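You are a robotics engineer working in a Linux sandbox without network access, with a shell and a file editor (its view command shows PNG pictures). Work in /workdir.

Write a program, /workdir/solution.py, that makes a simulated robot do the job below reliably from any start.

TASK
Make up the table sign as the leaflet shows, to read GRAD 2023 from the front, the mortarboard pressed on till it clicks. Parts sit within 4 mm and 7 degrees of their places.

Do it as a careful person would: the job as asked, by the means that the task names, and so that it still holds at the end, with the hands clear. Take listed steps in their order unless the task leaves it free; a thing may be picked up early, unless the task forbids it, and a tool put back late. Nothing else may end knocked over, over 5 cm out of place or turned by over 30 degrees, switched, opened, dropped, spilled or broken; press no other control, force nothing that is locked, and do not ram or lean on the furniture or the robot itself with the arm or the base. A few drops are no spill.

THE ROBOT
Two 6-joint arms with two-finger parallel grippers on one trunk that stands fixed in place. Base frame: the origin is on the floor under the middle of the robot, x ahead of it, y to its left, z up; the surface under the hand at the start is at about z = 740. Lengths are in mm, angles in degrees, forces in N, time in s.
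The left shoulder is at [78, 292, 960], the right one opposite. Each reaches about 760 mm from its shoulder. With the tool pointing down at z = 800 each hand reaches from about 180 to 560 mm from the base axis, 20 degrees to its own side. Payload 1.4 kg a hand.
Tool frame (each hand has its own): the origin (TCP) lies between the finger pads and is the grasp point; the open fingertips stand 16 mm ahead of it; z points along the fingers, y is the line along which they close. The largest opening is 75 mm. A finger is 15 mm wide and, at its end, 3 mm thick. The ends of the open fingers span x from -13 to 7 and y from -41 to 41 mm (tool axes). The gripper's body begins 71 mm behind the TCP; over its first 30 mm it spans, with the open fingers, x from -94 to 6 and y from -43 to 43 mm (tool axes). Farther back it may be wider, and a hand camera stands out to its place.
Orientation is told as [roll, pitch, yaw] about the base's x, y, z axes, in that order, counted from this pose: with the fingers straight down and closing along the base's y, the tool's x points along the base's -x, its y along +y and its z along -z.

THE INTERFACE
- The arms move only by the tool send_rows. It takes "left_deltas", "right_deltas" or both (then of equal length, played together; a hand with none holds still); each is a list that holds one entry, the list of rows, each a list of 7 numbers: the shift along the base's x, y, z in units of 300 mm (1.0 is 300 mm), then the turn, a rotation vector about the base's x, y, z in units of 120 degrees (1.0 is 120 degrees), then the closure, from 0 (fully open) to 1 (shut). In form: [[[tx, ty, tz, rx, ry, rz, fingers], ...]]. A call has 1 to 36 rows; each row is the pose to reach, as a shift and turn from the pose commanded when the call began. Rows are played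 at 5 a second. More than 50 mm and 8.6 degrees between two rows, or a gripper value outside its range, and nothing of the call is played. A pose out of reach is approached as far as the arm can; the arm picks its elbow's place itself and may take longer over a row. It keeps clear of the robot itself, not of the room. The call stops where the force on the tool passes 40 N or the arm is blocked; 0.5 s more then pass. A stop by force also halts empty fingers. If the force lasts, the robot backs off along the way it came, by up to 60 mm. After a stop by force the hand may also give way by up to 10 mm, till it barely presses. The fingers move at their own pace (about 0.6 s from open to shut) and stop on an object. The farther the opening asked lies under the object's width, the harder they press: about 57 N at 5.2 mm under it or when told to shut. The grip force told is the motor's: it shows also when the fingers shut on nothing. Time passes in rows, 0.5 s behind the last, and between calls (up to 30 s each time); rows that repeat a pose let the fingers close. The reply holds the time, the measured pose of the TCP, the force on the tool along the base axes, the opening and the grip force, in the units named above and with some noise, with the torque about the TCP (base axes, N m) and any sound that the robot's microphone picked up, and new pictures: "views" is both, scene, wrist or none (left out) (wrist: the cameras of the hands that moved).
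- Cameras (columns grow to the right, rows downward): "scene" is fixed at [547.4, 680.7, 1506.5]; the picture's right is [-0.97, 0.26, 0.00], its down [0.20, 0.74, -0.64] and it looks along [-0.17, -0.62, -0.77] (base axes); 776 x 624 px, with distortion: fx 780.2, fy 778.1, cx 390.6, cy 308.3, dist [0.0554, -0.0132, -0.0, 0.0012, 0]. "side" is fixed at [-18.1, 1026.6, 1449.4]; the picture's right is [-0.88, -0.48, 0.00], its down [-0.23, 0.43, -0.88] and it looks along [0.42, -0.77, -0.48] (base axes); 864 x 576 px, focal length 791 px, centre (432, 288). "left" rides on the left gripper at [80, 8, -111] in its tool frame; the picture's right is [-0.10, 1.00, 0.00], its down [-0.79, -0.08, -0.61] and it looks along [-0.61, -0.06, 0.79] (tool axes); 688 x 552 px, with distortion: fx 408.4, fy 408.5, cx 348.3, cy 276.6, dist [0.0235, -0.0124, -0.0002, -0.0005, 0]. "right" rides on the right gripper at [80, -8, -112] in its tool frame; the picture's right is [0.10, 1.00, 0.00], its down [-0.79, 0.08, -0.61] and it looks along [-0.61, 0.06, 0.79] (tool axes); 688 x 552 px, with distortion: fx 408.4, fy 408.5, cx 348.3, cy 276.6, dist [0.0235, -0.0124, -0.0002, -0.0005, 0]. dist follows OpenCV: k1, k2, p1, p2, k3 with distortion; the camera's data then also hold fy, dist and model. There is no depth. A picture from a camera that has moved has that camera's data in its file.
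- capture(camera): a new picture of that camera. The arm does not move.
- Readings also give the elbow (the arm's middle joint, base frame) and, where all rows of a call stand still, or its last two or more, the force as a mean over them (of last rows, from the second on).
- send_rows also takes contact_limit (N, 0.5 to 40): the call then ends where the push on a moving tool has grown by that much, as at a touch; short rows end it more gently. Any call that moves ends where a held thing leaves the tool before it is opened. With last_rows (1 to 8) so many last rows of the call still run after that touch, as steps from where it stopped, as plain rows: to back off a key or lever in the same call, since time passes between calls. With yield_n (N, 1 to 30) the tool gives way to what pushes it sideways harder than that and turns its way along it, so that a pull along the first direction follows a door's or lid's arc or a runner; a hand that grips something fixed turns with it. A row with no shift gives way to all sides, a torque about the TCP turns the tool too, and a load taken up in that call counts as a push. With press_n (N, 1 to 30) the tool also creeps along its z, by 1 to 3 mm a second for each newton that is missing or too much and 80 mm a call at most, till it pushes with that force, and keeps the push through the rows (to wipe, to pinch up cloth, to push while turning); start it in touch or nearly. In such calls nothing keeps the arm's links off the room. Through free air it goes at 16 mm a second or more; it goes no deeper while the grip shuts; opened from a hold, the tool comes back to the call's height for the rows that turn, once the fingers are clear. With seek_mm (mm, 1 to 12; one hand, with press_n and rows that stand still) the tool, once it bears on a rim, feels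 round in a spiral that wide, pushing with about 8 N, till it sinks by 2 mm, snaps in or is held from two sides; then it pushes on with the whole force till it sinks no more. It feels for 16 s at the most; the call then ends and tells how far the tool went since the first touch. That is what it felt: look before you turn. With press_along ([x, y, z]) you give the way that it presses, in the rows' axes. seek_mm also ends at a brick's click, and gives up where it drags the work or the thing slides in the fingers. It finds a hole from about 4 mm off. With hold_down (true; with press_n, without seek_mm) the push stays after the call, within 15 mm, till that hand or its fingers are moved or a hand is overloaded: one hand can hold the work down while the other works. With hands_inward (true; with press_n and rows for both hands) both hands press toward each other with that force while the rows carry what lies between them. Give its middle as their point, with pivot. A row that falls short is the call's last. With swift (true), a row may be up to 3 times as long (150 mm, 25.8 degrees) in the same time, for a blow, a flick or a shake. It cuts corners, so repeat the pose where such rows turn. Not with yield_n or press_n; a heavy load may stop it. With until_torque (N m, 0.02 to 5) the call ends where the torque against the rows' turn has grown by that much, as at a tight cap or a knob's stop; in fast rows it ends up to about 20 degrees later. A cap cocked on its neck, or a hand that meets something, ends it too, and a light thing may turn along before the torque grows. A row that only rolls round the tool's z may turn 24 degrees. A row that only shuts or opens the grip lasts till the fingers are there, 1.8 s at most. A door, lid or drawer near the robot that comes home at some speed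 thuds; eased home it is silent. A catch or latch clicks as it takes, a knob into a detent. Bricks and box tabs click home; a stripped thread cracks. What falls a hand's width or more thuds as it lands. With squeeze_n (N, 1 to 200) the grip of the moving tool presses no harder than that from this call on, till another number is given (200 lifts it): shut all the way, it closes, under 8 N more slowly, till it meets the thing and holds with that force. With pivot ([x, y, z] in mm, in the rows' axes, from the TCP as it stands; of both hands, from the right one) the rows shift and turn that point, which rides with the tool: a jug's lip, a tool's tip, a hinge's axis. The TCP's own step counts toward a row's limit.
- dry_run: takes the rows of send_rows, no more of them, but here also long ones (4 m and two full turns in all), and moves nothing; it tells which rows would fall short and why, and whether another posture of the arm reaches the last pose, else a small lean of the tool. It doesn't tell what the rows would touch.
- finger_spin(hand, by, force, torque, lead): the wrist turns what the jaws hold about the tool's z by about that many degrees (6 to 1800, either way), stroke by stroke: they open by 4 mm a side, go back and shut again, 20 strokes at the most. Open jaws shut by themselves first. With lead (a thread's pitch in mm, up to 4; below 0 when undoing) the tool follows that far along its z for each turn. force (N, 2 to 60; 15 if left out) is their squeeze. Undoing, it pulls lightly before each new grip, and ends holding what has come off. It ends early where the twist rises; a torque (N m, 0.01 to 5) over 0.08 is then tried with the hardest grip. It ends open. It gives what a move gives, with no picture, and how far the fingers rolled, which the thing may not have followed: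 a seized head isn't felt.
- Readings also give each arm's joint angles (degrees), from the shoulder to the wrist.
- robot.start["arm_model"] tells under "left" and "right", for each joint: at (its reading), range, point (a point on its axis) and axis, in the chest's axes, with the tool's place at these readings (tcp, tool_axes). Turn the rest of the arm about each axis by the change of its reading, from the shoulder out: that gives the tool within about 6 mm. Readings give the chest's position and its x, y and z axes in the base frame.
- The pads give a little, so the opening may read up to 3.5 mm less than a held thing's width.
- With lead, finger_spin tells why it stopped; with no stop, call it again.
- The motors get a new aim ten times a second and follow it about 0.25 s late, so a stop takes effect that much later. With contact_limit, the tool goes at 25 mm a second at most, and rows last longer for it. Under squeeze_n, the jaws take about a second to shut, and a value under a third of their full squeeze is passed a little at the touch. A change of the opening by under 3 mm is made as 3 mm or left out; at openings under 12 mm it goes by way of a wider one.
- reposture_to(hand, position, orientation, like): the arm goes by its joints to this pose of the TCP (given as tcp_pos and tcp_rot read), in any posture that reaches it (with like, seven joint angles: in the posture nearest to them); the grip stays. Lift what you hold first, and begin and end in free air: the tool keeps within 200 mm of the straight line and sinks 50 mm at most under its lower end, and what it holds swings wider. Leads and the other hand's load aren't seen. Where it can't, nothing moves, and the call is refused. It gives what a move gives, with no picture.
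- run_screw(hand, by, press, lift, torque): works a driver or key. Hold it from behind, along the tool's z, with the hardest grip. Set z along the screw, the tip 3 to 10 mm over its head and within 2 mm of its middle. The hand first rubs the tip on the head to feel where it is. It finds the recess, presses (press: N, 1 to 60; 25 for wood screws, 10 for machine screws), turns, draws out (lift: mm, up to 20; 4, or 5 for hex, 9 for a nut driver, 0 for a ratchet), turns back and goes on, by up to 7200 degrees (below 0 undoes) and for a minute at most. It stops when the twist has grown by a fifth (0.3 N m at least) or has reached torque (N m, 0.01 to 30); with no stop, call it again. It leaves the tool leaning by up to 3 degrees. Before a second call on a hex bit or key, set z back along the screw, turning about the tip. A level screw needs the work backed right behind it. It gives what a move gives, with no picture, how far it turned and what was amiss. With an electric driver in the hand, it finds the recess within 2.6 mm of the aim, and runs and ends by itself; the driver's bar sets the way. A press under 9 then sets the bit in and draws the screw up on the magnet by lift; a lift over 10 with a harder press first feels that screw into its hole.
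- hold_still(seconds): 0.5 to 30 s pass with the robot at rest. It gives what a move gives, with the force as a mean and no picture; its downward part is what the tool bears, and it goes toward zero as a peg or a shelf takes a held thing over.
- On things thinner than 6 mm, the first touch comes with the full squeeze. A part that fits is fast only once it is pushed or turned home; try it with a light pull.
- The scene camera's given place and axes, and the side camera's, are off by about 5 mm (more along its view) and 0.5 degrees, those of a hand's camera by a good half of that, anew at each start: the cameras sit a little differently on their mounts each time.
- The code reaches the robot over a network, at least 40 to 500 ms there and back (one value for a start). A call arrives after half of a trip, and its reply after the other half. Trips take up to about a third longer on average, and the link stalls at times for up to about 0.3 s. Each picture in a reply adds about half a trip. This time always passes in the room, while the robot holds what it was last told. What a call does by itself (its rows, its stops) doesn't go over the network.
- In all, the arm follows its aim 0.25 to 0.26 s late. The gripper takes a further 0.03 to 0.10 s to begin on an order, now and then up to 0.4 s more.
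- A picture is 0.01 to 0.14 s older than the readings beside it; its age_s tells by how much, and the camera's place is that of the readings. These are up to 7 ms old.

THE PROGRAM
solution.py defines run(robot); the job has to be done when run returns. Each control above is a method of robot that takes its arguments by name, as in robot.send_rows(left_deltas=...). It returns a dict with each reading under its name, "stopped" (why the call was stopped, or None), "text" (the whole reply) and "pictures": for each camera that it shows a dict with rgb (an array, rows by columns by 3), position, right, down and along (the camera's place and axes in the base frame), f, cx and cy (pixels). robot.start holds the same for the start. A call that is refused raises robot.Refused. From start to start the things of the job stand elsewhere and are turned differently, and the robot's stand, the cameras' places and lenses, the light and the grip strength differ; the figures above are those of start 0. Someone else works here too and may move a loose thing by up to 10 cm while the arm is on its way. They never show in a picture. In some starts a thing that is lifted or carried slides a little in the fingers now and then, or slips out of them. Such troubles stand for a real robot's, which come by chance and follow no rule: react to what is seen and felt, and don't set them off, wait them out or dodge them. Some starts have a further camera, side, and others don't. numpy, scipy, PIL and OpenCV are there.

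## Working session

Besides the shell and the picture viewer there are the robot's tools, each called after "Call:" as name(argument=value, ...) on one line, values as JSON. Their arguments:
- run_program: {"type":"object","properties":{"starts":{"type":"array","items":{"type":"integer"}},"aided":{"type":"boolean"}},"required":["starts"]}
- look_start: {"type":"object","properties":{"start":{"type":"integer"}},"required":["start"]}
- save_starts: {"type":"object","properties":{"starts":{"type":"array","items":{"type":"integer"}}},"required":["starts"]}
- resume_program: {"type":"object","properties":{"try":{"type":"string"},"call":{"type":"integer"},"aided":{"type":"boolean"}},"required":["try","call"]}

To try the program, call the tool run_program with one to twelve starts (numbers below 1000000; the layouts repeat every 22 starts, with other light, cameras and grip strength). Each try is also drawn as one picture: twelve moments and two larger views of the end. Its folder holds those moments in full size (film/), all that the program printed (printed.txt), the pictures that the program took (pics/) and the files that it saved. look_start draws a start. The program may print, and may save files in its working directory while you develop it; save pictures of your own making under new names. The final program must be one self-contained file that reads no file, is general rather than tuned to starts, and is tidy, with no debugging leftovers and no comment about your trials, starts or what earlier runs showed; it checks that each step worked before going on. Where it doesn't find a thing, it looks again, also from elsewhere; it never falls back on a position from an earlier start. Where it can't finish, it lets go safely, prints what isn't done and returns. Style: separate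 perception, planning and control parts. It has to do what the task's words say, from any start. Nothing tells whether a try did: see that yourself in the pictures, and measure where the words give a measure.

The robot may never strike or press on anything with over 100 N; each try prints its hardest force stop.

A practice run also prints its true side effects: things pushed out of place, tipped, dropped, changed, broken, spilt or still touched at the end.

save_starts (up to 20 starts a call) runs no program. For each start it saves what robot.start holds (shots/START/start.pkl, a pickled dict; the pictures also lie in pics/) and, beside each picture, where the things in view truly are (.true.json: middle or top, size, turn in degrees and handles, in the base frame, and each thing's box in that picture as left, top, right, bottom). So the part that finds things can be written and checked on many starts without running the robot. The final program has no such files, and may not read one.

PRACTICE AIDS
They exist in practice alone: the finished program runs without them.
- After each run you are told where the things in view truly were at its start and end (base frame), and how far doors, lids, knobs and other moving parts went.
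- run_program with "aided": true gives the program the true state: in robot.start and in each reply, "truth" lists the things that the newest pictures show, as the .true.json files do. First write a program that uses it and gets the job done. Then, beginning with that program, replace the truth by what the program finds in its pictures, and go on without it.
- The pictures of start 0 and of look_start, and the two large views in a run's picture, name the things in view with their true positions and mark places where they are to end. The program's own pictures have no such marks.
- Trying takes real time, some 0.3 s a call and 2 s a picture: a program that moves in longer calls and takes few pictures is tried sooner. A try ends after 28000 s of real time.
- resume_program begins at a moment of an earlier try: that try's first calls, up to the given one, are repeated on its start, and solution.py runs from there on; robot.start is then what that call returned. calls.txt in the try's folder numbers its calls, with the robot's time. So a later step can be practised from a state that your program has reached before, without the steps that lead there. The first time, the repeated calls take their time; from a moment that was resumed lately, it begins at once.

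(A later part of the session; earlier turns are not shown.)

```bash
cd /workdir && wc -l src/*.py && awk 'length>100 {print FILENAME": "FNR": "length}' src/*.py; ls /tmp/final_039.py /tmp/src_038; diff -r /tmp/src_038 src | head -300
```

```text
   179 src/a_geometry.py
   251 src/b_shapes.py
   202 src/c_robot.py
   302 src/d_vision.py
   646 src/e_world.py
   243 src/f_space.py
   480 src/g_plans.py
   215 src/h_control.py
   430 src/i_job.py
  2948 total
src/g_plans.py: 352: 102
/tmp/final_039.py

/tmp/src_038:
a_geometry.py
b_shapes.py
c_robot.py
d_vision.py
e_world.py
f_space.py
g_plans.py
h_control.py
i_job.py
diff -r /tmp/src_038/f_space.py src/f_space.py
150a151,152
> # How high over the table the fingertips come down to hook a part, and how far they then sink.
> HOOK_HEIGHT, HOOK_SINK = 12.0, 7.0
221,231c223,243
< def touches(shape, T):
<     """The poses, as grasps, in which shut fingertips hover over the flat top of a thing at T."""
<     points, normals = shape.surface
<     tops = points[normals @ T[2, :3] > 0.9]
<     placed = apply(T, tops)
<     merits = placed[:, 2] - shape.distance(tops - 6 * T[2, :3]) - 0.02 * placed[:, 0]
<     over = inverse(T) @ shift(*placed[merits.argmax()] + 8 * Z) if len(tops) else None
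<     return [Grasp(over @ rot_z(yaw) @ rot_y(-lean) @ DOWN @ rot_z(roll) @ shift(z=-16), 0.0, 0.0,
<                   lean / 10)
<             for yaw in range(-90, 91, 15) for lean in range(0, 61, 10) for roll in range(0, 360, 45)
<             if over is not None]
---
> def hooking_spots(shape, T):
>     """Places for the fingertips in the holes of a thing at T and close round it."""
>     reach = shape.radius + 15
>     spots = lattice((-reach, -reach, HOOK_HEIGHT), (reach, reach, HOOK_HEIGHT), 3)
>     spots += (*apply(T, shape.centre)[:2], shape.lowest(T))
>     gaps = np.min([shape.distance(apply(inverse(T), spots + z * Z)) for z in (0, 8)], 0)
>     kept = []
>     for i in np.argsort(abs(gaps - 12))[:np.sum(abs(gaps - 12) < 6)]:
>         if all(np.linalg.norm(spots[i] - spot) > 11 for spot in kept):
>             kept.append(spots[i])
>     return kept
> 
> 
> def hooks(T, spot):
>     """The poses, as grasps on a thing at T, in which shut fingertips reach down to a spot."""
>     grasps = []
>     for yaw, lean in itertools.product(range(-90, 91, 15), (0, 20, 30, 40, 48, 55)):
>         for tip in rot_z(yaw) @ rot_y(-lean) @ DOWN @ rot_z(np.arange(0, 360, 45)):
>             tool = shift(*spot + FINGER_FRONT * abs(tip[2, 0]) * Z) @ tip @ shift(z=-FINGER[-1, 0])
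>             grasps.append(Grasp(inverse(T) @ tool, 0.0, 0.0, lean / 10))
>     return grasps
diff -r /tmp/src_038/g_plans.py src/g_plans.py
329a330,331
>     # ----- Drawing a part that no hand can take into the open
> 
331,345c333,342
<         """The best way to draw a part that no hand can take into the open, or None."""
<         bodies, grasps = self.world.bodies([part]), touches(part.shape, part.pose)
<         found = []
<         for reach in self.reaches(part.shape, part.pose, grasps, bodies)[:5]:
<             arm = self.arms[reach.hand]
<             for length, angle in itertools.product((40, 70, 100), range(0, 360, 20)):
<                 way = apply(rot_z(angle), length * X)
<                 poses = sweep(part.pose, shift(*way) @ part.pose)
<                 gaps = gaps_to(bodies + FIXTURES[1:], apply(poses, part.shape.hull))
<                 qs = arm.angles(poses @ reach.grasp.local)
<                 if (gaps.min() > min(gaps[0] - 1, 10) and joint_room(qs).min() > LEAST_ROOM
<                         and Space(arm, bodies, 0).gaps(qs).min() > 0):
<                     far = np.linalg.norm(poses[-1, :2, 3] - (400, 220 * side_of(reach.hand)))
<                     merit = reach.merit + 0.5 * min(gaps[-1], 40) - 0.15 * far
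<                     found.append(Pull(merit, reach, way))
---
>         """The best stroke with shut fingertips, in a hole of a part or behind it, or None."""
>         ways, found = self._ways_out(part), []
>         for spot in hooking_spots(part.shape, part.pose):
>             strokes = best_first(filter(None, (self._stroke(part, spot, way) for way in ways)))
>             reaches = strokes and self.reaches(part.shape, part.pose, hooks(part.pose, spot),
>                                                self.world.bodies())
>             found += itertools.islice(
>                 (Pull(stroke.merit + reach.merit, reach, stroke.way)
>                  for stroke, reach in itertools.product(strokes, reaches[:4])
>                  if self._can_stroke(part, reach, stroke.way)), 1)
346a344,374
> 
>     def _ways_out(self, part):
>         """The shifts that bring a part nearer to a hand, or give it more room."""
>         shape, bodies, ways = part.shape, self.world.bodies([part]), []
>         for length, angle in itertools.product((30, 60, 100), range(0, 360, 20)):
>             way = apply(rot_z(angle), length * X)
>             poses = sweep(part.pose, shift(*way) @ part.pose)
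>             gaps = gaps_to(bodies + FIXTURES[1:], apply(poses, shape.hull))
>             far = np.linalg.norm(abs(apply(poses, shape.centre[None])[:, 0, :2]) - (400, 220), axis=1)
>             ease = 0.2 * np.minimum(gaps, 40) - 0.15 * far
>             if gaps.min() > min(gaps[0] - 1, 10):
>                 free = bool(self.reaches(shape, poses[-1], picking_grasps(part.kind), bodies))
>                 ways.append(Pull(ease[-1] - ease[0] + 25 * free, None, way))
>         return [way for way in ways if way.merit > 1]
> 
>     @staticmethod
>     def _stroke(part, spot, pull):
>         """The stroke from a spot that moves a part a given way, or None if it would miss it."""
>         ahead = np.arange(0, 26, 2.0)[:, None] * unit(pull.way)
>         meets = part.shape.distance(apply(inverse(part.pose), spot + ahead)) < 0
>         aside = abs(np.cross(part.middle - spot, unit(pull.way))[2])
>         leads = (spot + ahead[meets.argmax()] - part.middle) @ unit(pull.way) > aside / 2
>         if not meets.any() or (aside > 0.3 * part.shape.radius and not leads):
>             return None
>         return Pull(pull.merit - 0.3 * aside, None, pull.way + 0.5 * ahead[meets.argmax()])
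> 
>     def _can_stroke(self, part, reach, way):
>         arm, start = self.arms[reach.hand], shift(z=-HOOK_SINK) @ part.pose @ reach.grasp.local
>         qs = arm.angles(sweep(start, shift(*way) @ start))
>         return (joint_room(qs).min() > LEAST_ROOM - 1
>                 and Space(arm, self.world.bodies([part]), 0).gaps(qs).min() > 0)
diff -r /tmp/src_038/h_control.py src/h_control.py
164,171d163
<     def stroke(self, hand, way, depth=20.0):
<         """Bears down with the fingertips, draws them along, and eases off."""
<         arm = self.arms[hand]
<         corners = [shift(*step) @ arm.pose for step in (0 * Z, -depth * Z, way - depth * Z, way)]
<         poses = [between(a, b, share) for a, b in zip(corners, corners[1:])
<                  for share in spaced(0, 1, functools.partial(between, a, b), GENTLE) + [1]]
<         self._follow(hand, list(arm.angles(np.array(poses))))
< 
diff -r /tmp/src_038/i_job.py src/i_job.py
287a288
>         hand = pull.reach.hand
288a290
>         start = shift(z=-HOOK_SINK) @ part.pose @ pull.reach.grasp.local
290,293c292,296
<         self.rig.stroke(pull.reach.hand, pull.way)
<         self.lift(pull.reach.hand)
<         self.rig.set_opening(pull.reach.hand, FULL_OPENING)
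<         self.rig.look([pull.reach.hand])
---
>         self.rig.glide(hand, start, GENTLE)
>         self.rig.glide(hand, shift(*pull.way) @ start, GENTLE)
>         self.lift(hand)
>         self.rig.set_opening(hand, FULL_OPENING)
>         self.rig.look([hand])
```

```bash
cd /workdir && cat src/i_job.py
```

```text
# ======================================================================================
# The job
# ======================================================================================

MOST_SETBACKS, MOST_DOUBTS = 14, 3
SURVEY_SPOTS = ((520, 0), (500, 280), (330, 0), (650, 120), (330, 300), (640, 400))
# Where, beside its seat, a part is tried in turn till it goes in.
PROBES = ((0, 0), (0, 0), (0, 1.3), (0, -1.3), (1.5, 0), (-1.5, 0))
PRESS_FORCES = (10, 15, 20, 25, 30, 35)
# The joint readings at which a hand holds a part up for the other hand's camera.
SHOWING = np.array([15.0, 5.0, 95.0, 72.0, 90.0, 15.0])


class Job:
    def __init__(self, robot):
        self.start = robot.start
        self.world = World(robot.start)
        self.planner = Planner(self.world)
        self.rig = Rig(robot, self.world, self.planner)
        self.plinth, self.arms = self.world.plinth, self.world.arms
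        self.grasp = None
        self.setbacks = 0
        self.finished = False

    def run(self):
        pictures = [self.world.develop(name, self.start["pictures"][name]) for name in CAMERAS]
        self.world.find_leaflet(pictures)
        for picture in pictures:
            self.attempt(self.world.observe, picture)
        for hand in HANDS:
            self.attempt(self.seek_leaflet, hand, pictures)
        fewest, troubles, doubts = len(SEATS), 0, 0
        while not self.finished and self.setbacks < MOST_SETBACKS:
            if not self.attempt(self.advance):
                troubles, doubts = troubles + 1, doubts + 1
            self.setbacks += 1
            if len(self.steps_left()) < fewest:
                fewest, troubles, doubts, self.setbacks = len(self.steps_left()), 0, 0, 0
            self.planner.unrest = np.clip(2.0 * max(troubles - 1, self.setbacks - 3), 0, 8)
            if doubts >= MOST_DOUBTS and not self.held() and self.attempt(self.start_afresh):
                doubts = 0
        if self.finished:
            print("The sign is made up.")
        else:
            self.give_up()

    @staticmethod
    def attempt(action, *arguments):
        """Tells whether an action went through; whatever goes wrong, the job goes on from there."""
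        try:
            action(*arguments)
        except Exception as trouble:
            print(f"{type(trouble).__name__}: {trouble}")
            return False
        return True

    def start_afresh(self):
        """Trouble that keeps coming may lie in what has been learnt, so that is learnt anew."""
        for hand in HANDS:
            self.rig.park(hand)
        self.world.start_afresh()

    def give_up(self):
        for hand in HANDS:
            part = self.world.held(hand)
            if part is not None and not self.attempt(self.lay_down, part, KINDS.index(part.kind)):
                self.attempt(self.let_go, part)
            self.attempt(self.rig.park, hand)
        print("Not in place:", ", ".join(KINDS[step] for step in self.steps_left()) or "unchecked")

    def held(self):
        return self.world.held("left") or self.world.held("right")

    def steps_left(self):
        return [step for step, kind in enumerate(KINDS)
                if self.world.occupant(step) is None or (kind == "cap" and not self.rig.clicked)]

    def parts_left(self):
        """The parts that aren't seated yet, by step. Of two alike, each goes to the far seat."""
        steps = self.steps_left()
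        seated = [self.world.occupant(step) for step in range(len(SEATS)) if step not in steps]
        loose = [part for part in self.world.parts if part not in seated]
        loose.sort(key=lambda part: -part.middle[1] if part.known else 0)
        parts = {}
        for step in sorted(steps, key=lambda step: (self.plinth.pose @ SEATS[step][1])[1, 3]):
            parts[step] = next(part for part in loose
                               if part.kind == KINDS[step] and part not in parts.values())
        return dict(sorted(parts.items()))

    def advance(self):
        """Does the next thing that is needed."""
        held = self.held()
        if held is None or not self.plinth.known:
            self.survey()
        parts = self.parts_left()
        if held is not None:
            steps = [step for step in parts if KINDS[step] == held.kind]
            if steps[0] == min(parts) and self.setbacks % 4 != 3:
                self.deliver(held, steps[0])
            else:
                self.lay_down(held, steps[0])
        elif not parts:
            self.finished = True
        elif not self.planner.seats_in_reach(parts, self.plinth.pose):
            self.move_plinth(parts)
        else:
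            self.fetch(parts[min(parts)], min(parts))

    def fetch(self, part, step):
        if not part.known:
            raise Trouble(f"can't find the {part.kind}")
        pick = self.planner.delivery(part, step)
        if pick is None:
            self.relocate(part, step)
        else:
            self.pick(part, pick)
            self.deliver(part, step)

    # ----- Looking

    def seek_leaflet(self, hand, pictures):
        """Adds a look at the back of the table to the pictures, if they don't show the leaflet."""
        if not self.world.leaflet.known and self.watch(hand, (700, 0, TABLE_Z + 110), 400, X):
            pictures.append(self.rig.picture(hand))
            self.world.find_leaflet(pictures)
            self.rig.park(hand)

    def survey(self):
        """Looks over the table from the parked hands, and from elsewhere for what is missing."""
        for hand in HANDS:
            self.rig.park(hand)
        self.rig.look(CAMERAS)
        for part, hand in itertools.product(self.world.parts, HANDS):
            if part.local is None and part.trace is not None:
                self.glance(hand, (*part.trace[:2], TABLE_Z))
        for (x, y), hand in itertools.product(SURVEY_SPOTS, HANDS):
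            if not all(thing.known for thing in self.world.things):
                self.glance(hand, (x, y * side_of(hand), TABLE_Z), self.plinth)
        for hand in HANDS:
            if not self.plinth.known:
                raise Trouble("can't find the plinth")
            if hand not in self.plinth.witnesses:
                self.glance(hand, self.plinth.middle, self.plinth)

    def glance(self, hand, target, thing=None):
        if not self.world.held(hand) and self.watch(hand, target, 330, thing=thing):
            self.rig.look([hand, "scene"])
            self.rig.park(hand)

    def watch(self, hand, target, distance, facing=None, thing=None):
        """Brings a free hand's camera to bear on a point; gives the cameras that do."""
        viewpoints = self.planner.viewpoints(hand, np.array(target), distance, facing, thing)
        for q in itertools.islice(viewpoints, 3):
            if self.planner.route(hand, q, FULL_OPENING) is not None:
                self.rig.travel(hand, q, FULL_OPENING)
                return [hand]
        return []

    def watch_face(self, hand, part):
        return self.watch(hand, part.middle, 190, part.pose[:3, 1], part)

    def check(self, cameras, *things):
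        """Looks at things that have to be in view for the work to go on."""
        seen = self.rig.look(cameras, things)
        for thing in things:
            if thing not in seen or not thing.known:
                raise Trouble(f"the {thing.kind} isn't where it should be")
            self.check_hold(thing)

    def check_hold(self, thing):
        if thing.in_hand and not is_near(inverse(thing.local), self.grasp.local, 7, 8):
            raise Trouble(f"the {thing.kind} has slid in the fingers")

    # ----- Taking hold and letting go

    def come_down(self, thing, reach):
        """Brings a hand down on a thing, looking on the way."""
        rig, hand, grasp = self.rig, reach.hand, reach.grasp
        planned = thing.pose
        rig.travel(hand, self.arms[hand].angles(shift(z=HOVER) @ planned @ grasp.local),
                   grasp.opening)
        rig.look(["scene"])
        picture = rig.picture(hand)
        score = self.world.observe(picture, [thing]).get(thing, 0)
        if thing.known and score < SURE_FIT and thing.parent is None and thing is not self.plinth:
            score = self.world.confirm(picture, thing)
        if not score:
            self.world.lose(thing)
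        if not self.planner.still_free(thing, planned, reach):
            raise Trouble(f"the {thing.kind} isn't where it was")
        rig.glide(hand, shift(z=20) @ thing.pose @ grasp.local)
        rig.look([hand], [thing])
        if not self.planner.still_free(thing, planned, reach):
            self.lift(hand)
            raise Trouble(f"the {thing.kind} isn't where it was")
        thing.handled = True
        rig.settle(hand, shift(z=20) @ thing.pose @ grasp.local, 2.5)
        rig.settle(hand, thing.pose @ grasp.local, 1.5)

    def close_on(self, thing, reach):
        self.come_down(thing, reach)
        self.grasp = reach.grasp
        if not self.rig.grip(reach.hand, reach.grasp.width):
            self.release(reach.hand)
            raise Trouble(f"the {reach.hand} hand missed the {thing.kind}")

    def lift(self, hand):
        self.rig.glide(hand, shift(z=HOVER) @ self.arms[hand].pose)

    def release(self, hand):
        self.rig.set_opening(hand, self.grasp.opening)
        self.lift(hand)

    def pick(self, part, reach):
        self.close_on(part, self.planner.widened(part, reach))
        self.grasp = reach.grasp
        self.world.attach(part, reach.hand, reach.grasp.local)
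        self.lift(reach.hand)
        self.rig.look([reach.hand], [part])

    def held_grasp(self, part):
        return self.grasp._replace(local=inverse(part.local))

    def lay_down(self, part, step, slide=None):
        rig, hand = self.rig, part.parent.hand
        rig.park(other(hand))
        place = (self.planner.resting_place(part, step, hand, self.held_grasp(part), slide)
                 or self.planner.resting_place(part, step, hand,
                                               self.grasp._replace(local=part.hold), slide))
        if place is None:
            raise Trouble(f"found no place for the {part.kind}")
        rig.travel(hand, self.arms[hand].angles(shift(z=HOVER) @ place.tool))
        # A hand that is held up on the way down has met the table sooner than it thought.
        arrived = self.attempt(rig.settle, hand, place.tool, 2.0)
        self.world.put(part, None, place.pose, (4, 4, 0.15, 0.1, 0.1, 4))
        if not arrived:
            rig.ease_off(hand)
        self.release(hand)
        if part not in rig.look([hand], [part]):
            self.world.lose(part)

    def let_go(self, part):
        """Lowers a part straight down till it is just over what lies below, and opens the hand."""
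        hand = part.parent.hand
        drop = self.planner.room_below(hand)
        self.rig.glide(hand, shift(z=-drop) @ self.arms[hand].pose)
        self.world.lose(part)
        self.release(hand)

    # ----- Making room

    def move_plinth(self, parts):
        slide = self.planner.slide(parts)
        if slide is None:
            raise Trouble("found no way to bring the plinth within reach")
        for step in slide.in_the_way:
            self.relocate(parts[step], step, slide)
        for hand in HANDS:
            self.rig.park(hand)
        rig, plinth, hand = self.rig, self.plinth, slide.reach.hand
        self.close_on(plinth, slide.reach)
        hold = inverse(plinth.pose) @ self.arms[hand].pose
        self.attempt(rig.drag, hand, slide.goal @ hold)
        self.world.put(plinth, None, laid_flat(plinth.shape, self.arms[hand].pose @ inverse(hold)),
                       (6, 6, 0.15, 0.1, 0.1, 4))
        self.attempt(rig.glide, hand, plinth.pose @ hold)
        self.release(hand)
        rig.look([hand], [plinth])

    def relocate(self, part, step, slide=None):
        for hand in HANDS:
            self.rig.park(hand)
        if not part.known:
            raise Trouble(f"can't find the {part.kind}")
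        pick = self.planner.relocation(part, step, slide)
        if pick is None:
            self.pull(part)
            raise Trouble(f"the {part.kind} had to be drawn into the open")
        self.pick(part, pick)
        self.lay_down(part, step, slide)

    def pull(self, part):
        pull = self.planner.pull(part)
        if pull is None:
            raise Trouble(f"found no way to move the {part.kind}")
        hand = pull.reach.hand
        self.come_down(part, pull.reach)
        start = shift(z=-HOOK_SINK) @ part.pose @ pull.reach.grasp.local
        self.world.lose(part)
        self.rig.glide(hand, start, GENTLE)
        self.rig.glide(hand, shift(*pull.way) @ start, GENTLE)
        self.lift(hand)
        self.rig.set_opening(hand, FULL_OPENING)
        self.rig.look([hand])

    # ----- From the hand to the seat

    def deliver(self, part, step):
        hand = part.parent.hand
        grasp = self.grasp = self.held_grasp(part)
        if not self.planner.can_seat(step, hand, grasp):
            handover = self.planner.handover(part, hand, grasp,
                                             self.planner.seatings(step, self.plinth.pose))
            if handover is None:
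                return self.lay_down(part, step)
            self.hand_over(part, handover)
        self.seat(part, step)

    def hand_over(self, part, handover):
        rig, giver = self.rig, part.parent.hand
        taker, grasp = other(giver), handover.grasp
        rig.park(taker)
        rig.travel(giver, handover.q)
        rig.look([giver], [part])
        self.check_hold(part)
        self.stand_off(taker, part, grasp)
        if part in rig.look([taker], [part]):
            rig.look([giver], [part])
            self.check_hold(part)
        else:
            self.check(self.watch_face(taker, part) or [giver], part)
            self.stand_off(taker, part, grasp)
        rig.settle(taker, part.pose @ grasp.local @ shift(z=-28), 2.5)
        rig.look([taker], [part])
        self.check_hold(part)
        rig.settle(taker, part.pose @ grasp.local, 1.5)
        if not rig.grip(taker, grasp.width):
            self.draw_back(taker, grasp.opening)
            raise Trouble(f"the {taker} hand missed the {part.kind}")
        self.world.attach(part, taker, grasp.local)
        opening, self.grasp = self.grasp.opening, grasp
        self.draw_back(giver, opening)
        rig.look([giver, taker], [part])

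    def stand_off(self, hand, part, grasp):
        q = self.arms[hand].angles(part.pose @ grasp.local @ shift(z=-STAND_OFF))
        self.rig.set_opening(hand, grasp.opening)
        self.rig.travel(hand, q)

    def draw_back(self, hand, opening):
        self.rig.set_opening(hand, opening)
        self.rig.glide(hand, self.arms[hand].pose @ shift(z=-STAND_OFF))

    def over_seat(self, part, step, *offset):
        """The pose of the tool that holds a part so far from its seat."""
        return self.plinth.pose @ shift(*offset) @ SEATS[step][1] @ inverse(part.local)

    def is_in(self, part, step, height):
        """Whether a part is right over its seat, and by less than a height."""
        x, y, z = (inverse(self.plinth.pose @ SEATS[step][1]) @ part.pose)[:3, 3]
        return np.hypot(x, y) < 4 and z < height

    def hover(self, part, step):
        """Brings a part over its seat, and gives the cameras that watch it there."""
        rig, hand = self.rig, part.parent.hand
        rig.park(other(hand))
        rig.travel(hand, self.arms[hand].angles(self.over_seat(part, step, 0, 0, HOVER - 10)))
        rig.look([hand], [self.plinth, part])
        if not self.plinth.known:
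            raise Trouble("the plinth isn't where it was")
        return (self.watch_face(other(hand), part) or ["scene"]) + [hand]

    def show(self, part):
        """Holds a part up to the other hand's camera, to learn how it lies in the fingers."""
        hand = part.parent.hand
        self.rig.park(other(hand))
        self.rig.travel(hand, SHOWING)
        self.check(self.watch_face(other(hand), part) + [hand], part)

    def seat(self, part, step):
        """Sets a part in its seat, while the other hand's camera watches if it can."""
        rig, hand, plinth = self.rig, part.parent.hand, self.plinth
        cameras = self.hover(part, step)
        for count, probe in enumerate(PROBES):
            if part not in rig.look(cameras, [plinth, part]) or (count == 1 and "scene" in cameras):
                self.show(part)
                cameras = self.hover(part, step)
                rig.look(cameras, [plinth, part])
            self.check_hold(part)
            if self.insert(part, step, probe):
                break
        else:
            self.lift(hand)
            raise Trouble(f"the {part.kind} didn't go into its seat")
        if part.kind == "cap":
            rig.press(hand, part.local[:3, 3], PRESS_FORCES)
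        self.world.put(part, plinth, SEATS[step][1], IN_SEAT)
        self.release(hand)
        if rig.look(cameras, [plinth, part]).get(part, 0) < CLEAR_FIT:
            self.inspect(part)

    def inspect(self, part):
        """Looks at a seated part from elsewhere, and gives it up for lost if it isn't seen."""
        for hand in HANDS:
            self.rig.park(other(hand))
            if not part.known:
                return
            if part in self.rig.look(self.watch_face(hand, part), [self.plinth, part]):
                return
        self.world.lose(part)

    def insert(self, part, step, probe):
        """Lowers a part into its seat, and tells whether it went in; if not, lifts it off again."""
        rig, hand, foot = self.rig, part.parent.hand, part.local[:3, 3]
        mouth = PIN_TOP - POST_TOP if part.kind == "cap" else FOOT
        if not (self.plinth.known
                and is_near(self.over_seat(part, step, 0, 0, mouth), self.arms[hand].pose, 60, 25)):
            raise Trouble("the plinth isn't where it was")
        rig.settle(hand, self.over_seat(part, step, 0, 0, mouth + 6), 2.0, foot, slack=1.5)
        rig.look([hand], [self.plinth, part])
        if not self.plinth.known:
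            raise Trouble("the plinth isn't where it was")
        rig.settle(hand, self.over_seat(part, step, *probe, mouth + 3.5), 0.9, foot, slack=3)
        rig.glide(hand, self.over_seat(part, step, *probe, mouth - 9), GENTLE)
        if not self.is_in(part, step, mouth - 5):
            rig.wiggle(hand, foot)
        for _ in range(2):
            if self.is_in(part, step, mouth - 5):
                rig.glide(hand, self.over_seat(part, step, 0, 0, -1), GENTLE)
            if self.is_in(part, step, 5):
                return True
        rig.glide(hand, shift(z=12) @ self.arms[hand].pose)
        rig.glide(hand, self.over_seat(part, step, 0, 0, mouth + 8))
        return False


def run(robot):
    Job(robot).run()
```

```bash
cd /workdir && cat src/e_world.py
```

```text
# ======================================================================================
# Perception: where everything is
# ======================================================================================

# Standard deviations of a pose's step: shifts along x, y, z and turns about them.
ON_TABLE = (20, 20, 0.15, 0.1, 0.1, 20)
NUDGED = (2, 2, 0.01, 0.01, 0.01, 2)
ANY_WAY = (5, 5, 5, 6, 6, 6)
IN_SEAT = (0.3, 0.2, 1.5, 1, 1, 1)
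IN_HAND = (2, 0.4, 2, 0.8, 3, 0.8)
WANDER = (0.7, 0.7, 0.7, 0.18, 0.18, 0.18)
FIT_FLOOR = (0.08, 0.08, 0.25, 0.08, 0.08, 0.05)

TABLE_AREA = ((130, -690), (820, 690))
GOOD_FIT, CLEAR_FIT, SURE_FIT, GOOD_LIKENESS = 0.55, 0.62, 0.85, 0.6
VAGUE, SURPRISING = 7.0, 30.0

Match = collections.namedtuple("Match", "likeness kind pose")


def variances(deviations):
    return np.diag(np.square(deviations, dtype=float))


class Frame:
    """A camera or a thing: a pose that is known against a parent, or against the base."""

    def __init__(self, parent=None, local=None):
        self.parent, self.local = parent, local

    @property
    def pose(self):
        return self.local if self.parent is None else self.parent.pose @ self.local


class Thing(Frame):
    def __init__(self, kind):
        super().__init__()
        self.kind, self.shape = kind, shape_of(kind)
        self.colour = {"plinth": NAVY, "cap": BLACK}.get(kind, GOLD if kind.isalpha() else WHITE)
        self.handled, self.hold = False, np.eye(4)
        # The cameras that have seen it where it lies, how often in a row it has been missed, and
        # where it was last seen or felt.
        self.witnesses, self.misses, self.trace = set(), 0, None

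    def note(self, camera):
        self.witnesses.add(camera)
        self.misses, self.trace = 0, self.middle

    @property
    def in_hand(self):
        return isinstance(self.parent, Arm)

    @property
    def is_askew(self):
        """Whether a held character's pose has it lie otherwise than flat between the pads."""
        _, squareness, _, offset = (self.local @ self.hold)[1]
        return (self.in_hand and self.shape.is_plate
                and (squareness < np.cos(2.5 * RAD) or abs(offset) > 2))

    @property
    def known(self):
        return self.local is not None and (self.parent is None or self.in_hand or self.parent.known)

    @property
    def middle(self):
        return apply(self.pose, self.shape.centre)


class Estimator:
    """A Kalman filter over poses and over the arms' errors, six numbers to a block."""

    def __init__(self):
        self.blocks = {}
        self.covariance = np.zeros((0, 0))

    def add(self, owner, name, deviations):
        size = len(self.covariance)
        self.blocks[owner, name] = slice(size, size + 6)
        self.covariance = np.pad(self.covariance, (0, 6))
        self.loosen(owner, name, variances(deviations))

    def loosen(self, owner, name, covariance, keep=1.0):
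        """Keeps that share of what is known of a block, and adds to its uncertainty."""
        block = self.blocks[owner, name]
        self.covariance[block] *= keep
        self.covariance[:, block] *= keep
        self.covariance[block, block] += covariance

    def save(self):
        return self.covariance.copy(), {key: getattr(*key) for key in self.blocks}

    def restore(self, saved):
        covariance, values = saved
        self.covariance = covariance.copy()
        for key, value in values.items():
            setattr(*key, value)

    def jacobian(self, frame):
        """How a frame's pose in the base depends on the blocks."""
        J = np.zeros((6, len(self.covariance)))
        if isinstance(frame, Arm):
            joints = tool_jacobian(frame.hand, frame.q)
            J[:, self.blocks[frame, "offsets"]] = joints
            J[:, self.blocks[frame, "flex"]] = joints * gravity_levers(frame.hand, frame.q)
            J[:, self.blocks[frame, "base"]] = lever(frame.read[:3, 3] - frame.base[:3, 3])
            J[:, self.blocks[frame, "wander"]] = np.eye(6)
        elif frame.parent is None:
            J[:, self.blocks[frame, "local"]] = np.eye(6)
        else:
            parent = frame.parent.pose
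            J = lever(parent[:3, :3] @ frame.local[:3, 3]) @ self.jacobian(frame.parent)
            J[:, self.blocks[frame, "local"]] = in_axes(parent)
        return J

    def relative(self, frame, viewer):
        """A frame's pose in the viewer's frame, and how that depends on the blocks."""
        seen, eye = frame.pose, viewer.pose
        J = self.jacobian(frame) - lever(seen[:3, 3] - eye[:3, 3]) @ self.jacobian(viewer)
        return inverse(eye) @ seen, in_axes(eye).T @ J

    def predict(self, frame, viewer):
        T, J = self.relative(frame, viewer)
        return T, J @ self.covariance @ J.T + 1e-6 * np.eye(6)

    @staticmethod
    def _softened(fit):
        soften = np.linalg.inv(np.eye(6) + fit.information @ variances(FIT_FLOOR))
        return soften @ fit.information, soften @ fit.gradient

    def surprise(self, frame, viewer, fit):
        """The squared Mahalanobis distance between a fit and what was expected."""
        T, expected = self.predict(frame, viewer)
        H, gradient = self._softened(fit)
        pull = H @ difference(fit.pose, T) + gradient
        return pull @ np.linalg.solve(H @ expected @ H + H + 1e-4 * np.eye(6), pull)

    def absorb(self, frame, viewer, fit):
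        H, gradient = self._softened(fit)
        total = np.zeros(len(self.covariance))
        for _ in range(2):
            T, J = self.relative(frame, viewer)
            spread = self.covariance @ J.T
            gain = spread @ np.linalg.inv(np.eye(6) + H @ J @ spread)
            step = gain @ (H @ (difference(fit.pose, T) + J @ total) + gradient) - total
            total += step
            for (owner, name), block in self.blocks.items():
                value = getattr(owner, name)
                if value is not None and step[block].any():
                    setattr(owner, name,
                            nudged(value, step[block]) if value.ndim == 2 else value + step[block])
        self.covariance -= gain @ H @ spread.T
        self.covariance = (self.covariance + self.covariance.T) / 2


class World:
    """The arms, cameras and things, kept up to date from readings and pictures."""

    def __init__(self, start):
        self.random = np.random.default_rng(0)
        self.filter = Estimator()
        self.arms = {hand: Arm(hand) for hand in HANDS}
        for arm in self.arms.values():
            arm.take(start)
            self.filter.add(arm, "offsets", (1.0, 0.8, 0.8, 1.8, 1.8, 1.8))
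            self.filter.add(arm, "flex", (0.01, 0.1, 0.1, 0.2, 0.25, 0.1))
            self.filter.add(arm, "base", (5, 5, 4, 0.5, 0.5, 0.5))
            self.filter.add(arm, "wander", WANDER)
        self.plinth = Thing("plinth")
        self.parts = [Thing(kind) for kind in KINDS]
        self.things = [self.plinth] + self.parts
        for thing in self.things:
            self.filter.add(thing, "local", ON_TABLE)
        self.leaflet = Thing("leaflet")
        self.cameras = {}
        for name in CAMERAS:
            self._add_camera(Picture(name, start["pictures"][name]))
        self.prior = self.filter.save()

    def start_afresh(self):
        """Forgets the errors of arms and cameras, and the places of the things on the table."""
        seated = [(part, part.local) for part in self.parts if part.parent is self.plinth]
        self.filter.restore(self.prior)
        for part, local in seated:
            self.put(part, self.plinth, local, IN_SEAT)

    def _add_camera(self, picture):
        arm = self.arms.get(picture.camera)
        camera = self.cameras[picture.camera] = Frame(arm, picture.eye)
        if arm is None:
            self.filter.add(camera, "local", (7, 7, 7, 0.5, 0.5, 0.5))
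            return
        camera.local = inverse(arm.read) @ picture.eye
        self.filter.add(camera, "local", (3.5, 2.5, 3.5, 0.25, 0.25, 0.25))
        fit = fit_fingers(picture, arm.opening, *self.filter.predict(arm, camera), self.random)
        if fit.score > GOOD_FIT:
            self.filter.absorb(arm, camera, fit)

    def take(self, reply):
        """Takes in the readings. What was learnt of an arm's small errors fades as it moves."""
        for arm in self.arms.values():
            before = arm.q
            arm.take(reply)
            keep = np.exp(-abs(arm.q - before).max() / 25 - 0.01)
            arm.wander = arm.wander * keep
            self.filter.loosen(arm, "wander", (1 - keep ** 2) * variances(WANDER), keep)
            part = self.held(arm.hand)
            if part is not None:
                part.trace = part.middle
                self.filter.loosen(part, "local", 0.01 * self._stir(part))

    def put(self, thing, parent, local, deviations):
        """Gives a thing a new pose; the deviations are in its parent's axes."""
        thing.parent, thing.local = parent, local
        thing.witnesses, thing.misses = set(), 0
        self.filter.loosen(thing, "local", variances(deviations), keep=0.0)

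    def lose(self, thing):
        thing.parent = thing.local = None

    def attach(self, part, hand, grasp):
        """A hand has shut on a part, which squares it and centres it between the pads."""
        local = inverse(self.arms[hand].pose) @ part.pose
        local = turn(np.cross(local[:3, :3] @ grasp[:3, 1], Y) / RAD) @ local
        local = shift(y=-(local @ grasp)[1, 3]) @ local
        self.put(part, self.arms[hand], local, IN_HAND)
        part.hold = grasp

    def held(self, hand):
        return next((part for part in self.parts if part.parent is self.arms[hand]), None)

    def occupant(self, step):
        """The part that sits in the seat of a step as it should, or None."""
        kind, seat = SEATS[step]
        middle = shift(*shape_of(kind).centre)
        return next((part for part in self.parts if part.kind == kind and part.parent is self.plinth
                     and is_near(part.local @ middle, seat @ middle, 3.2, 6.0)), None)

    def whole(self, kind):
        """The shape by which a kind of thing is recognised: the plinth's has what sits in it."""
        if kind != "plinth":
            return shape_of(kind)
        return sign_shape(tuple(step for step in range(len(SEATS)) if self.occupant(step)))

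    def with_parts(self, thing):
        return [one for one in self.things if thing in (one, one.parent)]

    def bodies(self, without=()):
        """The shapes and poses of the things whose place is known."""
        return [(thing.shape, thing.pose) for thing in self.things + [self.leaflet]
                if thing.known and thing not in without]

    # ----- Following things from picture to picture

    def develop(self, camera, data):
        picture = Picture(camera, data)
        picture.eye = self.cameras[camera].pose
        if camera in HANDS:
            tool = inverse(self.cameras[camera].local)
            picture.hide([apply(tool, points)
                          for points in gripper_screens(camera, self.arms[camera].opening)])
        return picture

    def _screens(self, picture, without=()):
        """What may hide things from the camera, in its frame."""
        bodies = self.bodies(without) + [body for hand, arm in self.arms.items()
                                         if hand != picture.camera for body in arm.bodies()]
        back = inverse(self.cameras[picture.camera].pose)
        return [(shape, back @ T) for shape, T in bodies]

    def _in_view(self, picture, thing):
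        """Points of a thing that are in plain view, and their share of the side that it shows."""
        T = inverse(self.cameras[picture.camera].pose) @ thing.pose
        points, normals = (part[::len(part) // 150] for part in thing.shape.surface)
        points = apply(T, points)
        points = points[((normals @ T[:3, :3].T) * points).sum(1) < 0]
        shown = points[picture.shows(points)]
        shown = shown[~hidden(shown, self._screens(picture, [thing]), 1.0)]
        return shown, len(shown) / max(len(points), 1)

    def share_in_view(self, picture, thing):
        return self._in_view(picture, thing)[1]

    def observe(self, picture, first=()):
        """Brings the world up to date with a picture, and tells how well each thing in it fits."""
        self._take_bearings(picture)
        scores = {}
        seated = [self.occupant(step) for step in range(len(SEATS))]
        others = [thing for thing in self.things if thing.known and thing not in [*seated, *first]]
        # Things in full view go first: a piece of a thing is easily taken for another piece.
        others.sort(key=lambda thing: (self.share_in_view(picture, thing) < 0.8,
                                       self._vagueness(picture, thing)))
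        for thing in [*first, *others]:
            share = self.share_in_view(picture, thing) if thing.known else 0
            least = 0.12 if thing in first or thing is self.plinth else 0.5
            if share < least or (thing in others and self._vagueness(picture, thing) > VAGUE):
                continue
            score = self._refit(picture, thing, persist=thing in first)
            if score:
                scores[thing] = score
                thing.note(picture.camera)
                if thing.kind == "cap" and thing.parent is None:
                    self._find_tassel(picture, thing)
            elif (share > 0.6 and thing not in seated and thing.parent in (None, *scores)
                  and picture.camera in (*HANDS, *thing.witnesses)
                  and self._is_gone(picture, thing)):
                thing.misses += 1
                if thing in first or thing.misses > 1:
                    self.lose(thing)
        for part in seated if picture.camera in HANDS and scores.get(self.plinth, 0) > 0.7 else ():
            if part is not None and self._lacks_paint(picture, part):
                self.lose(part)
        for thing in others:
            if 0 < scores.get(thing, 0) < SURE_FIT and self._may_be_mistaken(picture, thing):
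                self.confirm(picture, thing)
        if (self.plinth.known and picture.camera in set(HANDS) - self.plinth.witnesses
                and self.share_in_view(picture, self.plinth) > 0.5):
            self.confirm(picture, self.plinth)
        self.search(picture)
        return scores

    def _take_bearings(self, picture):
        """While a camera's pose is vague, one thing is easily taken for another. Each is fitted
        in turn, and the fit is kept that the rest of the picture bears out best."""
        things = [thing for thing in self.things if thing.known and not thing.in_hand]
        shares = {thing: self.share_in_view(picture, thing) for thing in things
                  if thing.parent is None and self._vagueness(picture, thing) > VAGUE}
        before = best = self.filter.save()
        most = 0.0
        for anchor in sorted(shares, key=shares.get, reverse=True):
            score = shares[anchor] > 0.4 and self._refit(picture, anchor, False)
< truncated lines 334-377 >
...:3, :3] @ thing.shape.centre)[:3]
        noise = thing.shape.grain ** 2 * np.eye(2)
        gain = covariance @ H.T @ np.linalg.inv(H @ covariance @ H.T + noise)
        return nudged(T, gain @ axes.T @ offset), covariance - gain @ H @ covariance

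    def _find_tassel(self, picture, cap):
        """Turns the square cap by quarters till its cord lies where the picture shows it."""
        T = inverse(self.cameras[picture.camera].pose) @ cap.pose
        cord = lattice((-1.5, -25, BOARD_TOP + 0.5), (1.5, -9, BOARD_TOP + 0.5), 0.75)
        cords = apply(T @ rot_z([0, 90, 180, 270]), cord)
        points = cords.reshape(-1, 3)
        shown = picture.shows(points) & ~hidden(points, self._screens(picture, [cap]), 1.0)
        yellow = picture.tones_at(cords, 0.5)[..., 1] * shown.reshape(4, -1)
        yellow = np.percentile(yellow, 80, axis=1)
        if T[:3, 2] @ T[:3, 3] < 0 and yellow.max() > np.sort(yellow)[-2] + 0.2:
            cap.local = cap.local @ rot_z(90 * yellow.argmax())

    def _stir(self, thing):
        """How a thing may have been nudged or have slid, in its parent's axes."""
        if thing.parent is self.plinth:
            return variances((0.8, 0.3, 2.5, 1.2, 2.5, 0.8))
        if thing.parent is not None:
            return variances((2.5, 0.2, 2.5, 0.5, 5, 0.5))
        return variances(NUDGED if lies_flat(thing) else ANY_WAY)

    def _refit(self, picture, thing, persist):
        """Fits a thing near its pose, farther off only if need be, and gives the fit's score."""
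        camera = self.cameras[picture.camera]
        screens = self._screens(picture, [thing])
        T, covariance = self.filter.predict(thing, camera)
        if self._vagueness(picture, thing) > VAGUE:
            T, covariance = self._narrowed(picture, thing, T, covariance)
        axes = in_axes(inverse(camera.pose) @ (thing.parent.pose if thing.parent else np.eye(4)))
        stir = self._stir(thing)
        best = None
        for widen in (0.05,) if is_edge_on(thing, T) else (0.1, 1, 4, 9) if persist else (0.1, 1):
            loose = covariance + widen * axes @ stir @ axes.T
            fit = fit_shape(picture, thing.shape, T, loose, screens, self.random)
            if fit is None:
                break
            if is_edge_on(thing, T) or is_edge_on(thing, fit.pose):
                if self.filter.surprise(thing, camera, fit) > SURPRISING:
                    continue
                if thing.parent is not None:
                    fit = fit._replace(score=fit.weakest)
            if best is None or fit.score > best.score + 0.07:
                best = fit
            if best.score > 0.72:
                break
        if best is None or best.score < GOOD_FIT:
            return 0.0
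        before = self.filter.save()
        for _ in range(3):
            if self.filter.surprise(thing, camera, best) < SURPRISING:
                break
            self.filter.loosen(thing, "local", stir)
            stir = 4 * stir
        self.filter.absorb(thing, camera, best)
        if thing.is_askew:
            self.filter.restore(before)
            return 0.0
        return best.score

    # ----- Searching for things

    def search(self, picture):
        """Looks in the seats and all over the table for the things whose place isn't known."""
        for step, (kind, seat) in enumerate(SEATS):
            part = next((part for part in self.parts if part.kind == kind and part.handled
                         and part.local is None), None)
            if part is not None and self.plinth.known and self.occupant(step) is None:
                self.put(part, self.plinth, seat, IN_SEAT)
                if (self.share_in_view(picture, part) < 0.4
                        or self._refit(picture, part, False) < 0.65):
                    self.lose(part)
        for colour in (NAVY, GOLD, WHITE, BLACK):
            # While the plinth is lost, the parts that sit in it would be taken for loose ones.
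            if colour != NAVY and any(part.parent and not part.known for part in self.parts):
                break
            group = [thing for thing in self.things if thing.colour == colour]
            for spot in self._spots(picture, colour) if any(t.local is None for t in group) else ():
                wanted = [thing for thing in group if thing.local is None]
                if not wanted or any(shape.distance(apply(inverse(T), spot[None]))[0] < 5
                                     for shape, T in self.bodies()):
                    continue
                kind, fit, flat = self.identify(picture, spot, group, wanted)
                thing = next((thing for thing in wanted if thing.kind == kind), None)
                if thing is not None:
                    self._enter(picture, thing, fit, flat)

    def _may_be_mistaken(self, picture, part):
        """Whether a loose part may be one that is missing, and the picture can tell."""
        return (picture.camera in HANDS and part.known and part.parent is None
                and any(not one.known for one in self.parts if one.colour == part.colour)
                and self.share_in_view(picture, part) > 0.9)

    def confirm(self, picture, thing):
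        """Whether a close picture bears out what a thing is and how it lies; puts it right."""
        group = [one for one in self.things if one.colour == thing.colour]
        kind, fit, flat = self.identify(picture, thing.middle, group, [thing],
                                        self.with_parts(thing))
        if kind == thing.kind:
            found = self.cameras[picture.camera].pose @ fit.pose
            if any(is_near(T, thing.pose, 6, 10) for T in found @ thing.shape.symmetries):
                return True
        self.lose(thing)
        loose = [one for one in group if one.kind == kind and one.parent is None]
        if loose:
            self._enter(picture, min(loose, key=lambda one: one.known), fit, flat)
        return False

    def _enter(self, picture, thing, fit, flat):
        """Gives a thing the pose of a fit, face up where it looks the same either way."""
        camera = self.cameras[picture.camera]
        fit = fit._replace(pose=min(fit.pose @ thing.shape.symmetries,
                                    key=lambda T: (camera.pose @ T)[2, 1]))
        T = camera.pose @ fit.pose
        if flat:
            self.put(thing, None, laid_flat(thing.shape, T), ON_TABLE)
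        else:
            self.put(thing, None, T, (20, 20, 8, 15, 15, 20))
        self.filter.absorb(thing, camera, fit)
        thing.note(picture.camera)
        if thing.kind == "cap":
            self._find_tassel(picture, thing)

    def _spots(self, picture, colour):
        """Places on the table where the picture shows unexplained patches of a colour."""
        eye = self.cameras[picture.camera].pose
        step = 6
        xs, ys = (np.arange(low, high, step) for low, high in zip(*TABLE_AREA))
        table = np.stack(np.meshgrid(xs, ys, [TABLE_Z + 1], indexing="ij"), -1)[:, :, 0]
        points = apply(inverse(eye), table)
        shown = picture.shows(points)
        free = shown.copy()
        free[free] = ~hidden(points[free], self._screens(picture), 3.0)
        bright, yellow = np.moveaxis(picture.tones_at(points, 3.0), -1, 0)
        plain = free & (abs(bright) < 0.5) & (abs(yellow) < 0.2)
        bright = bright - (ndimage.gaussian_filter(bright * plain, 10)
                           / (ndimage.gaussian_filter(1.0 * plain, 10) + 0.01))
        likely, width, least, height = {
            NAVY: ((yellow < -0.22) & (bright < -0.3), 7, 0.3, 50),
            GOLD: (yellow > 0.4, 3, 0.2, 12),
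            WHITE: ((bright > 0.2) & (abs(yellow) < 0.3), 2.5, 0.1, 15),
            BLACK: ((bright < -0.5) & (abs(yellow) < 0.22), 3, 0.4, 18)}[colour]
        density = ndimage.gaussian_filter(1.0 * (likely & free), width)
        density += self.random.uniform(0, 1e-4, density.shape)
        peaks = (density == ndimage.maximum_filter(density, int(3 * width))) & (density > least)
        # A patch that runs out of the area is likely to be furniture or floor, and comes last.
        patches = ndimage.label(likely & shown)[0]
        outer = np.isin(patches, np.r_[patches[[0, -1]].ravel(), patches[:, [0, -1]].ravel()])
        rank = ndimage.maximum_filter(outer & likely & shown, int(2 * width)) - density
        spots = table[peaks][np.argsort(rank[peaks])]
        spots += (eye[:3, 3] - spots) * height / (eye[2, 3] - TABLE_Z)
        return spots[:14]

    def identify(self, picture, spot, group, wanted, without=()):
        """Which kind of the group lies at a spot, with its fit and whether it lies flat."""
        screens = self._screens(picture, without)
        handled = {thing.kind for thing in wanted if thing.handled} - {"plinth"}
        patch, matches = self._match_round(picture, spot, group, handled, screens)
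        # A large thing's middle may lie far from the spot, where it looks otherwise.
        middle = apply(matches[0].pose, self.whole(matches[0].kind).centre)
        if np.linalg.norm(middle - spot) > 40 and matches[0].likeness > GOOD_LIKENESS / 2:
            patch, matches = self._match_round(picture, middle, group, handled, screens)
        best = (0, None, None, False)
        for rank, (likeness, kind, T) in enumerate(matches[:4]):
            if likeness < max(GOOD_LIKENESS - 0.15, matches[0].likeness - 0.12):
                break
            shape = self.whole(kind)
            for flat in (True, False) if kind in handled else (True,):
                fit = self._fit_new(picture, shape, T, flat, screens)
                if fit is not None and kind == "plinth" and (rank == 0 or fit.score > GOOD_FIT):
                    fit = self._fit_lengthwise(picture, shape, fit, screens)
                if fit is None or fit.score < GOOD_FIT:
                    continue
                likeness = patch.match(shape, fit.pose)[0]
                merit = likeness + 0.5 * fit.score - 0.05 * (not flat)
                if likeness > GOOD_LIKENESS and merit > best[0]:
                    best = (merit, kind, fit, flat)
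        return best[1:]

    def _match_round(self, picture, spot, group, handled, screens):
        """The patch round a spot, and the resting poses of a group's kinds most like it."""
        eye = self.cameras[picture.camera].pose
        back, first = inverse(eye), self.whole(group[0].kind)
        patch = Patch(picture, apply(back, spot), 1.6 * first.radius, first.grain, back[:3, 2],
                      screens)
        matches = []
        for kind in dict.fromkeys(thing.kind for thing in group):
            shape = self.whole(kind)
            for rest in shape.stances if kind in handled else shape.rests[:1]:
                tried = [(*patch.match(shape, back @ turned), turned)
                         for turned in rot_z(np.arange(0, 360, 12)) @ rest]
                for likeness, middle, turned in sorted(tried, key=lambda match: -match[0])[:2]:
                    ray = eye[:3, :3] @ middle
                    height = apply(shape.resting(turned), shape.centre)[2]
                    middle = eye[:3, 3] + ray * (height - eye[2, 3]) / ray[2]
                    matches.append(Match(likeness, kind, shape.resting(turned, *middle[:2])))
        return patch, sorted(matches, key=lambda match: -match.likeness)

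    def _fit_new(self, picture, shape, T, flat, screens):
        camera = self.cameras[picture.camera]
        eye = camera.pose
        middle = apply(T, shape.centre)
        J = lever(middle - eye[:3, 3]) @ self.filter.jacobian(camera)
        # The match has fixed the middle on a ray: what the camera's error leaves open is the
        # depth along that ray and the lean.
        error = J @ self.filter.covariance @ J.T
        ray = unit(middle - eye[:3, 3])
        slide = np.diag([0.0, 0, 0, 1, 1, 0])
        slide[:3, 2] = ray / ray[2]
        reach = 1.5 * shape.grain
        covariance = slide @ error @ slide.T + variances(
            (reach, reach, 0.2, 0.2, 0.2, 5) if flat else (reach, reach, 6, 12, 12, 6))
        axes = in_axes(eye).T @ lever(T[:3, 3] - middle)
        return fit_shape(picture, shape, inverse(eye) @ T, axes @ covariance @ axes.T, screens,
                         self.random)

    def _fit_lengthwise(self, picture, shape, fit, screens):
        """The best fit among shifts of the plinth along its rows, which all look much alike."""
        T = laid_flat(shape, self.cameras[picture.camera].pose @ fit.pose)
        fits = [self._fit_new(picture, shape, T @ shift(x), True, screens)
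                for x in range(-150, 151, 15)]
        return max(filter(None, [fit] + fits), key=lambda fit: fit.samples * (fit.score - 0.5))

    def find_leaflet(self, pictures):
        """Places the leaflet where the pictures look most like its print, if they do clearly."""
        def likeness(places, grain):
            sheet = lattice((-204, 6), (204, 291), 1.6 * grain)
            ink = sum(dark * np.clip(box_distance(sheet, low, high) / grain - 0.5, -1, 0)
                      for low, high, dark in PRINT)
            T = rot_z(places[:, 2]) @ rot_y(30)
            T[:, :3, 3] = np.c_[places[:, :2], np.full(len(places), TABLE_Z)]
            total = np.zeros(len(places))
            for picture in pictures:
                points = apply(inverse(picture.eye) @ T, np.c_[np.zeros(len(sheet)), sheet])
                shown = picture.shows(points)
                count = shown.sum(1, keepdims=True) + 1e-6
                a, b = (shown * (tone - (shown * tone).sum(1, keepdims=True) / count)
                        for tone in (ink, picture.tones_at(points, grain / 2)[..., 0]))
                alike = (a * b).sum(1) / np.sqrt((a * a).sum(1) * (b * b).sum(1) + 10)
                total += np.sqrt(shown.mean(1)) * alike * abs(alike)
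            return total

        places = lattice((560, -320, -24), (800, 320, 24), 16)
        for grain in (16, 10, 7):
            merit = likeness(places, grain)
            best = places[np.argsort(-merit)[:8]]
            around = lattice((-1, -1, -1), (1, 1, 1), 0.5) * (0.6, 0.6, 0.45) * grain
            places = (best[:, None] + around).reshape(-1, 3)
        if merit.max() > 0.5:
            self.leaflet.local = shift(*best[0, :2], TABLE_Z) @ rot_z(best[0, 2])


def is_edge_on(thing, T):
    """Seen edge on, a character fits wrong poses as well as its own, so it may not jump."""
    return thing.shape.is_plate and abs(unit(apply(T, thing.shape.centre)) @ T[:3, 1]) < 0.3


def laid_flat(shape, T):
    """The resting pose on the table that is nearest to a pose."""
    rest = max(shape.rests, key=lambda rest: rest[2, :3] @ T[2, :3])
    spin = T[:3, :3] @ rest[:3, :3].T
    angle = heading((spin[0, 0] + spin[1, 1], spin[1, 0] - spin[0, 1]))
    return shape.resting(rot_z(angle) @ rest, *apply(T, shape.centre)[:2])


def lies_flat(thing):
    return is_near(thing.pose, laid_flat(thing.shape, thing.pose), 2, 2)
```

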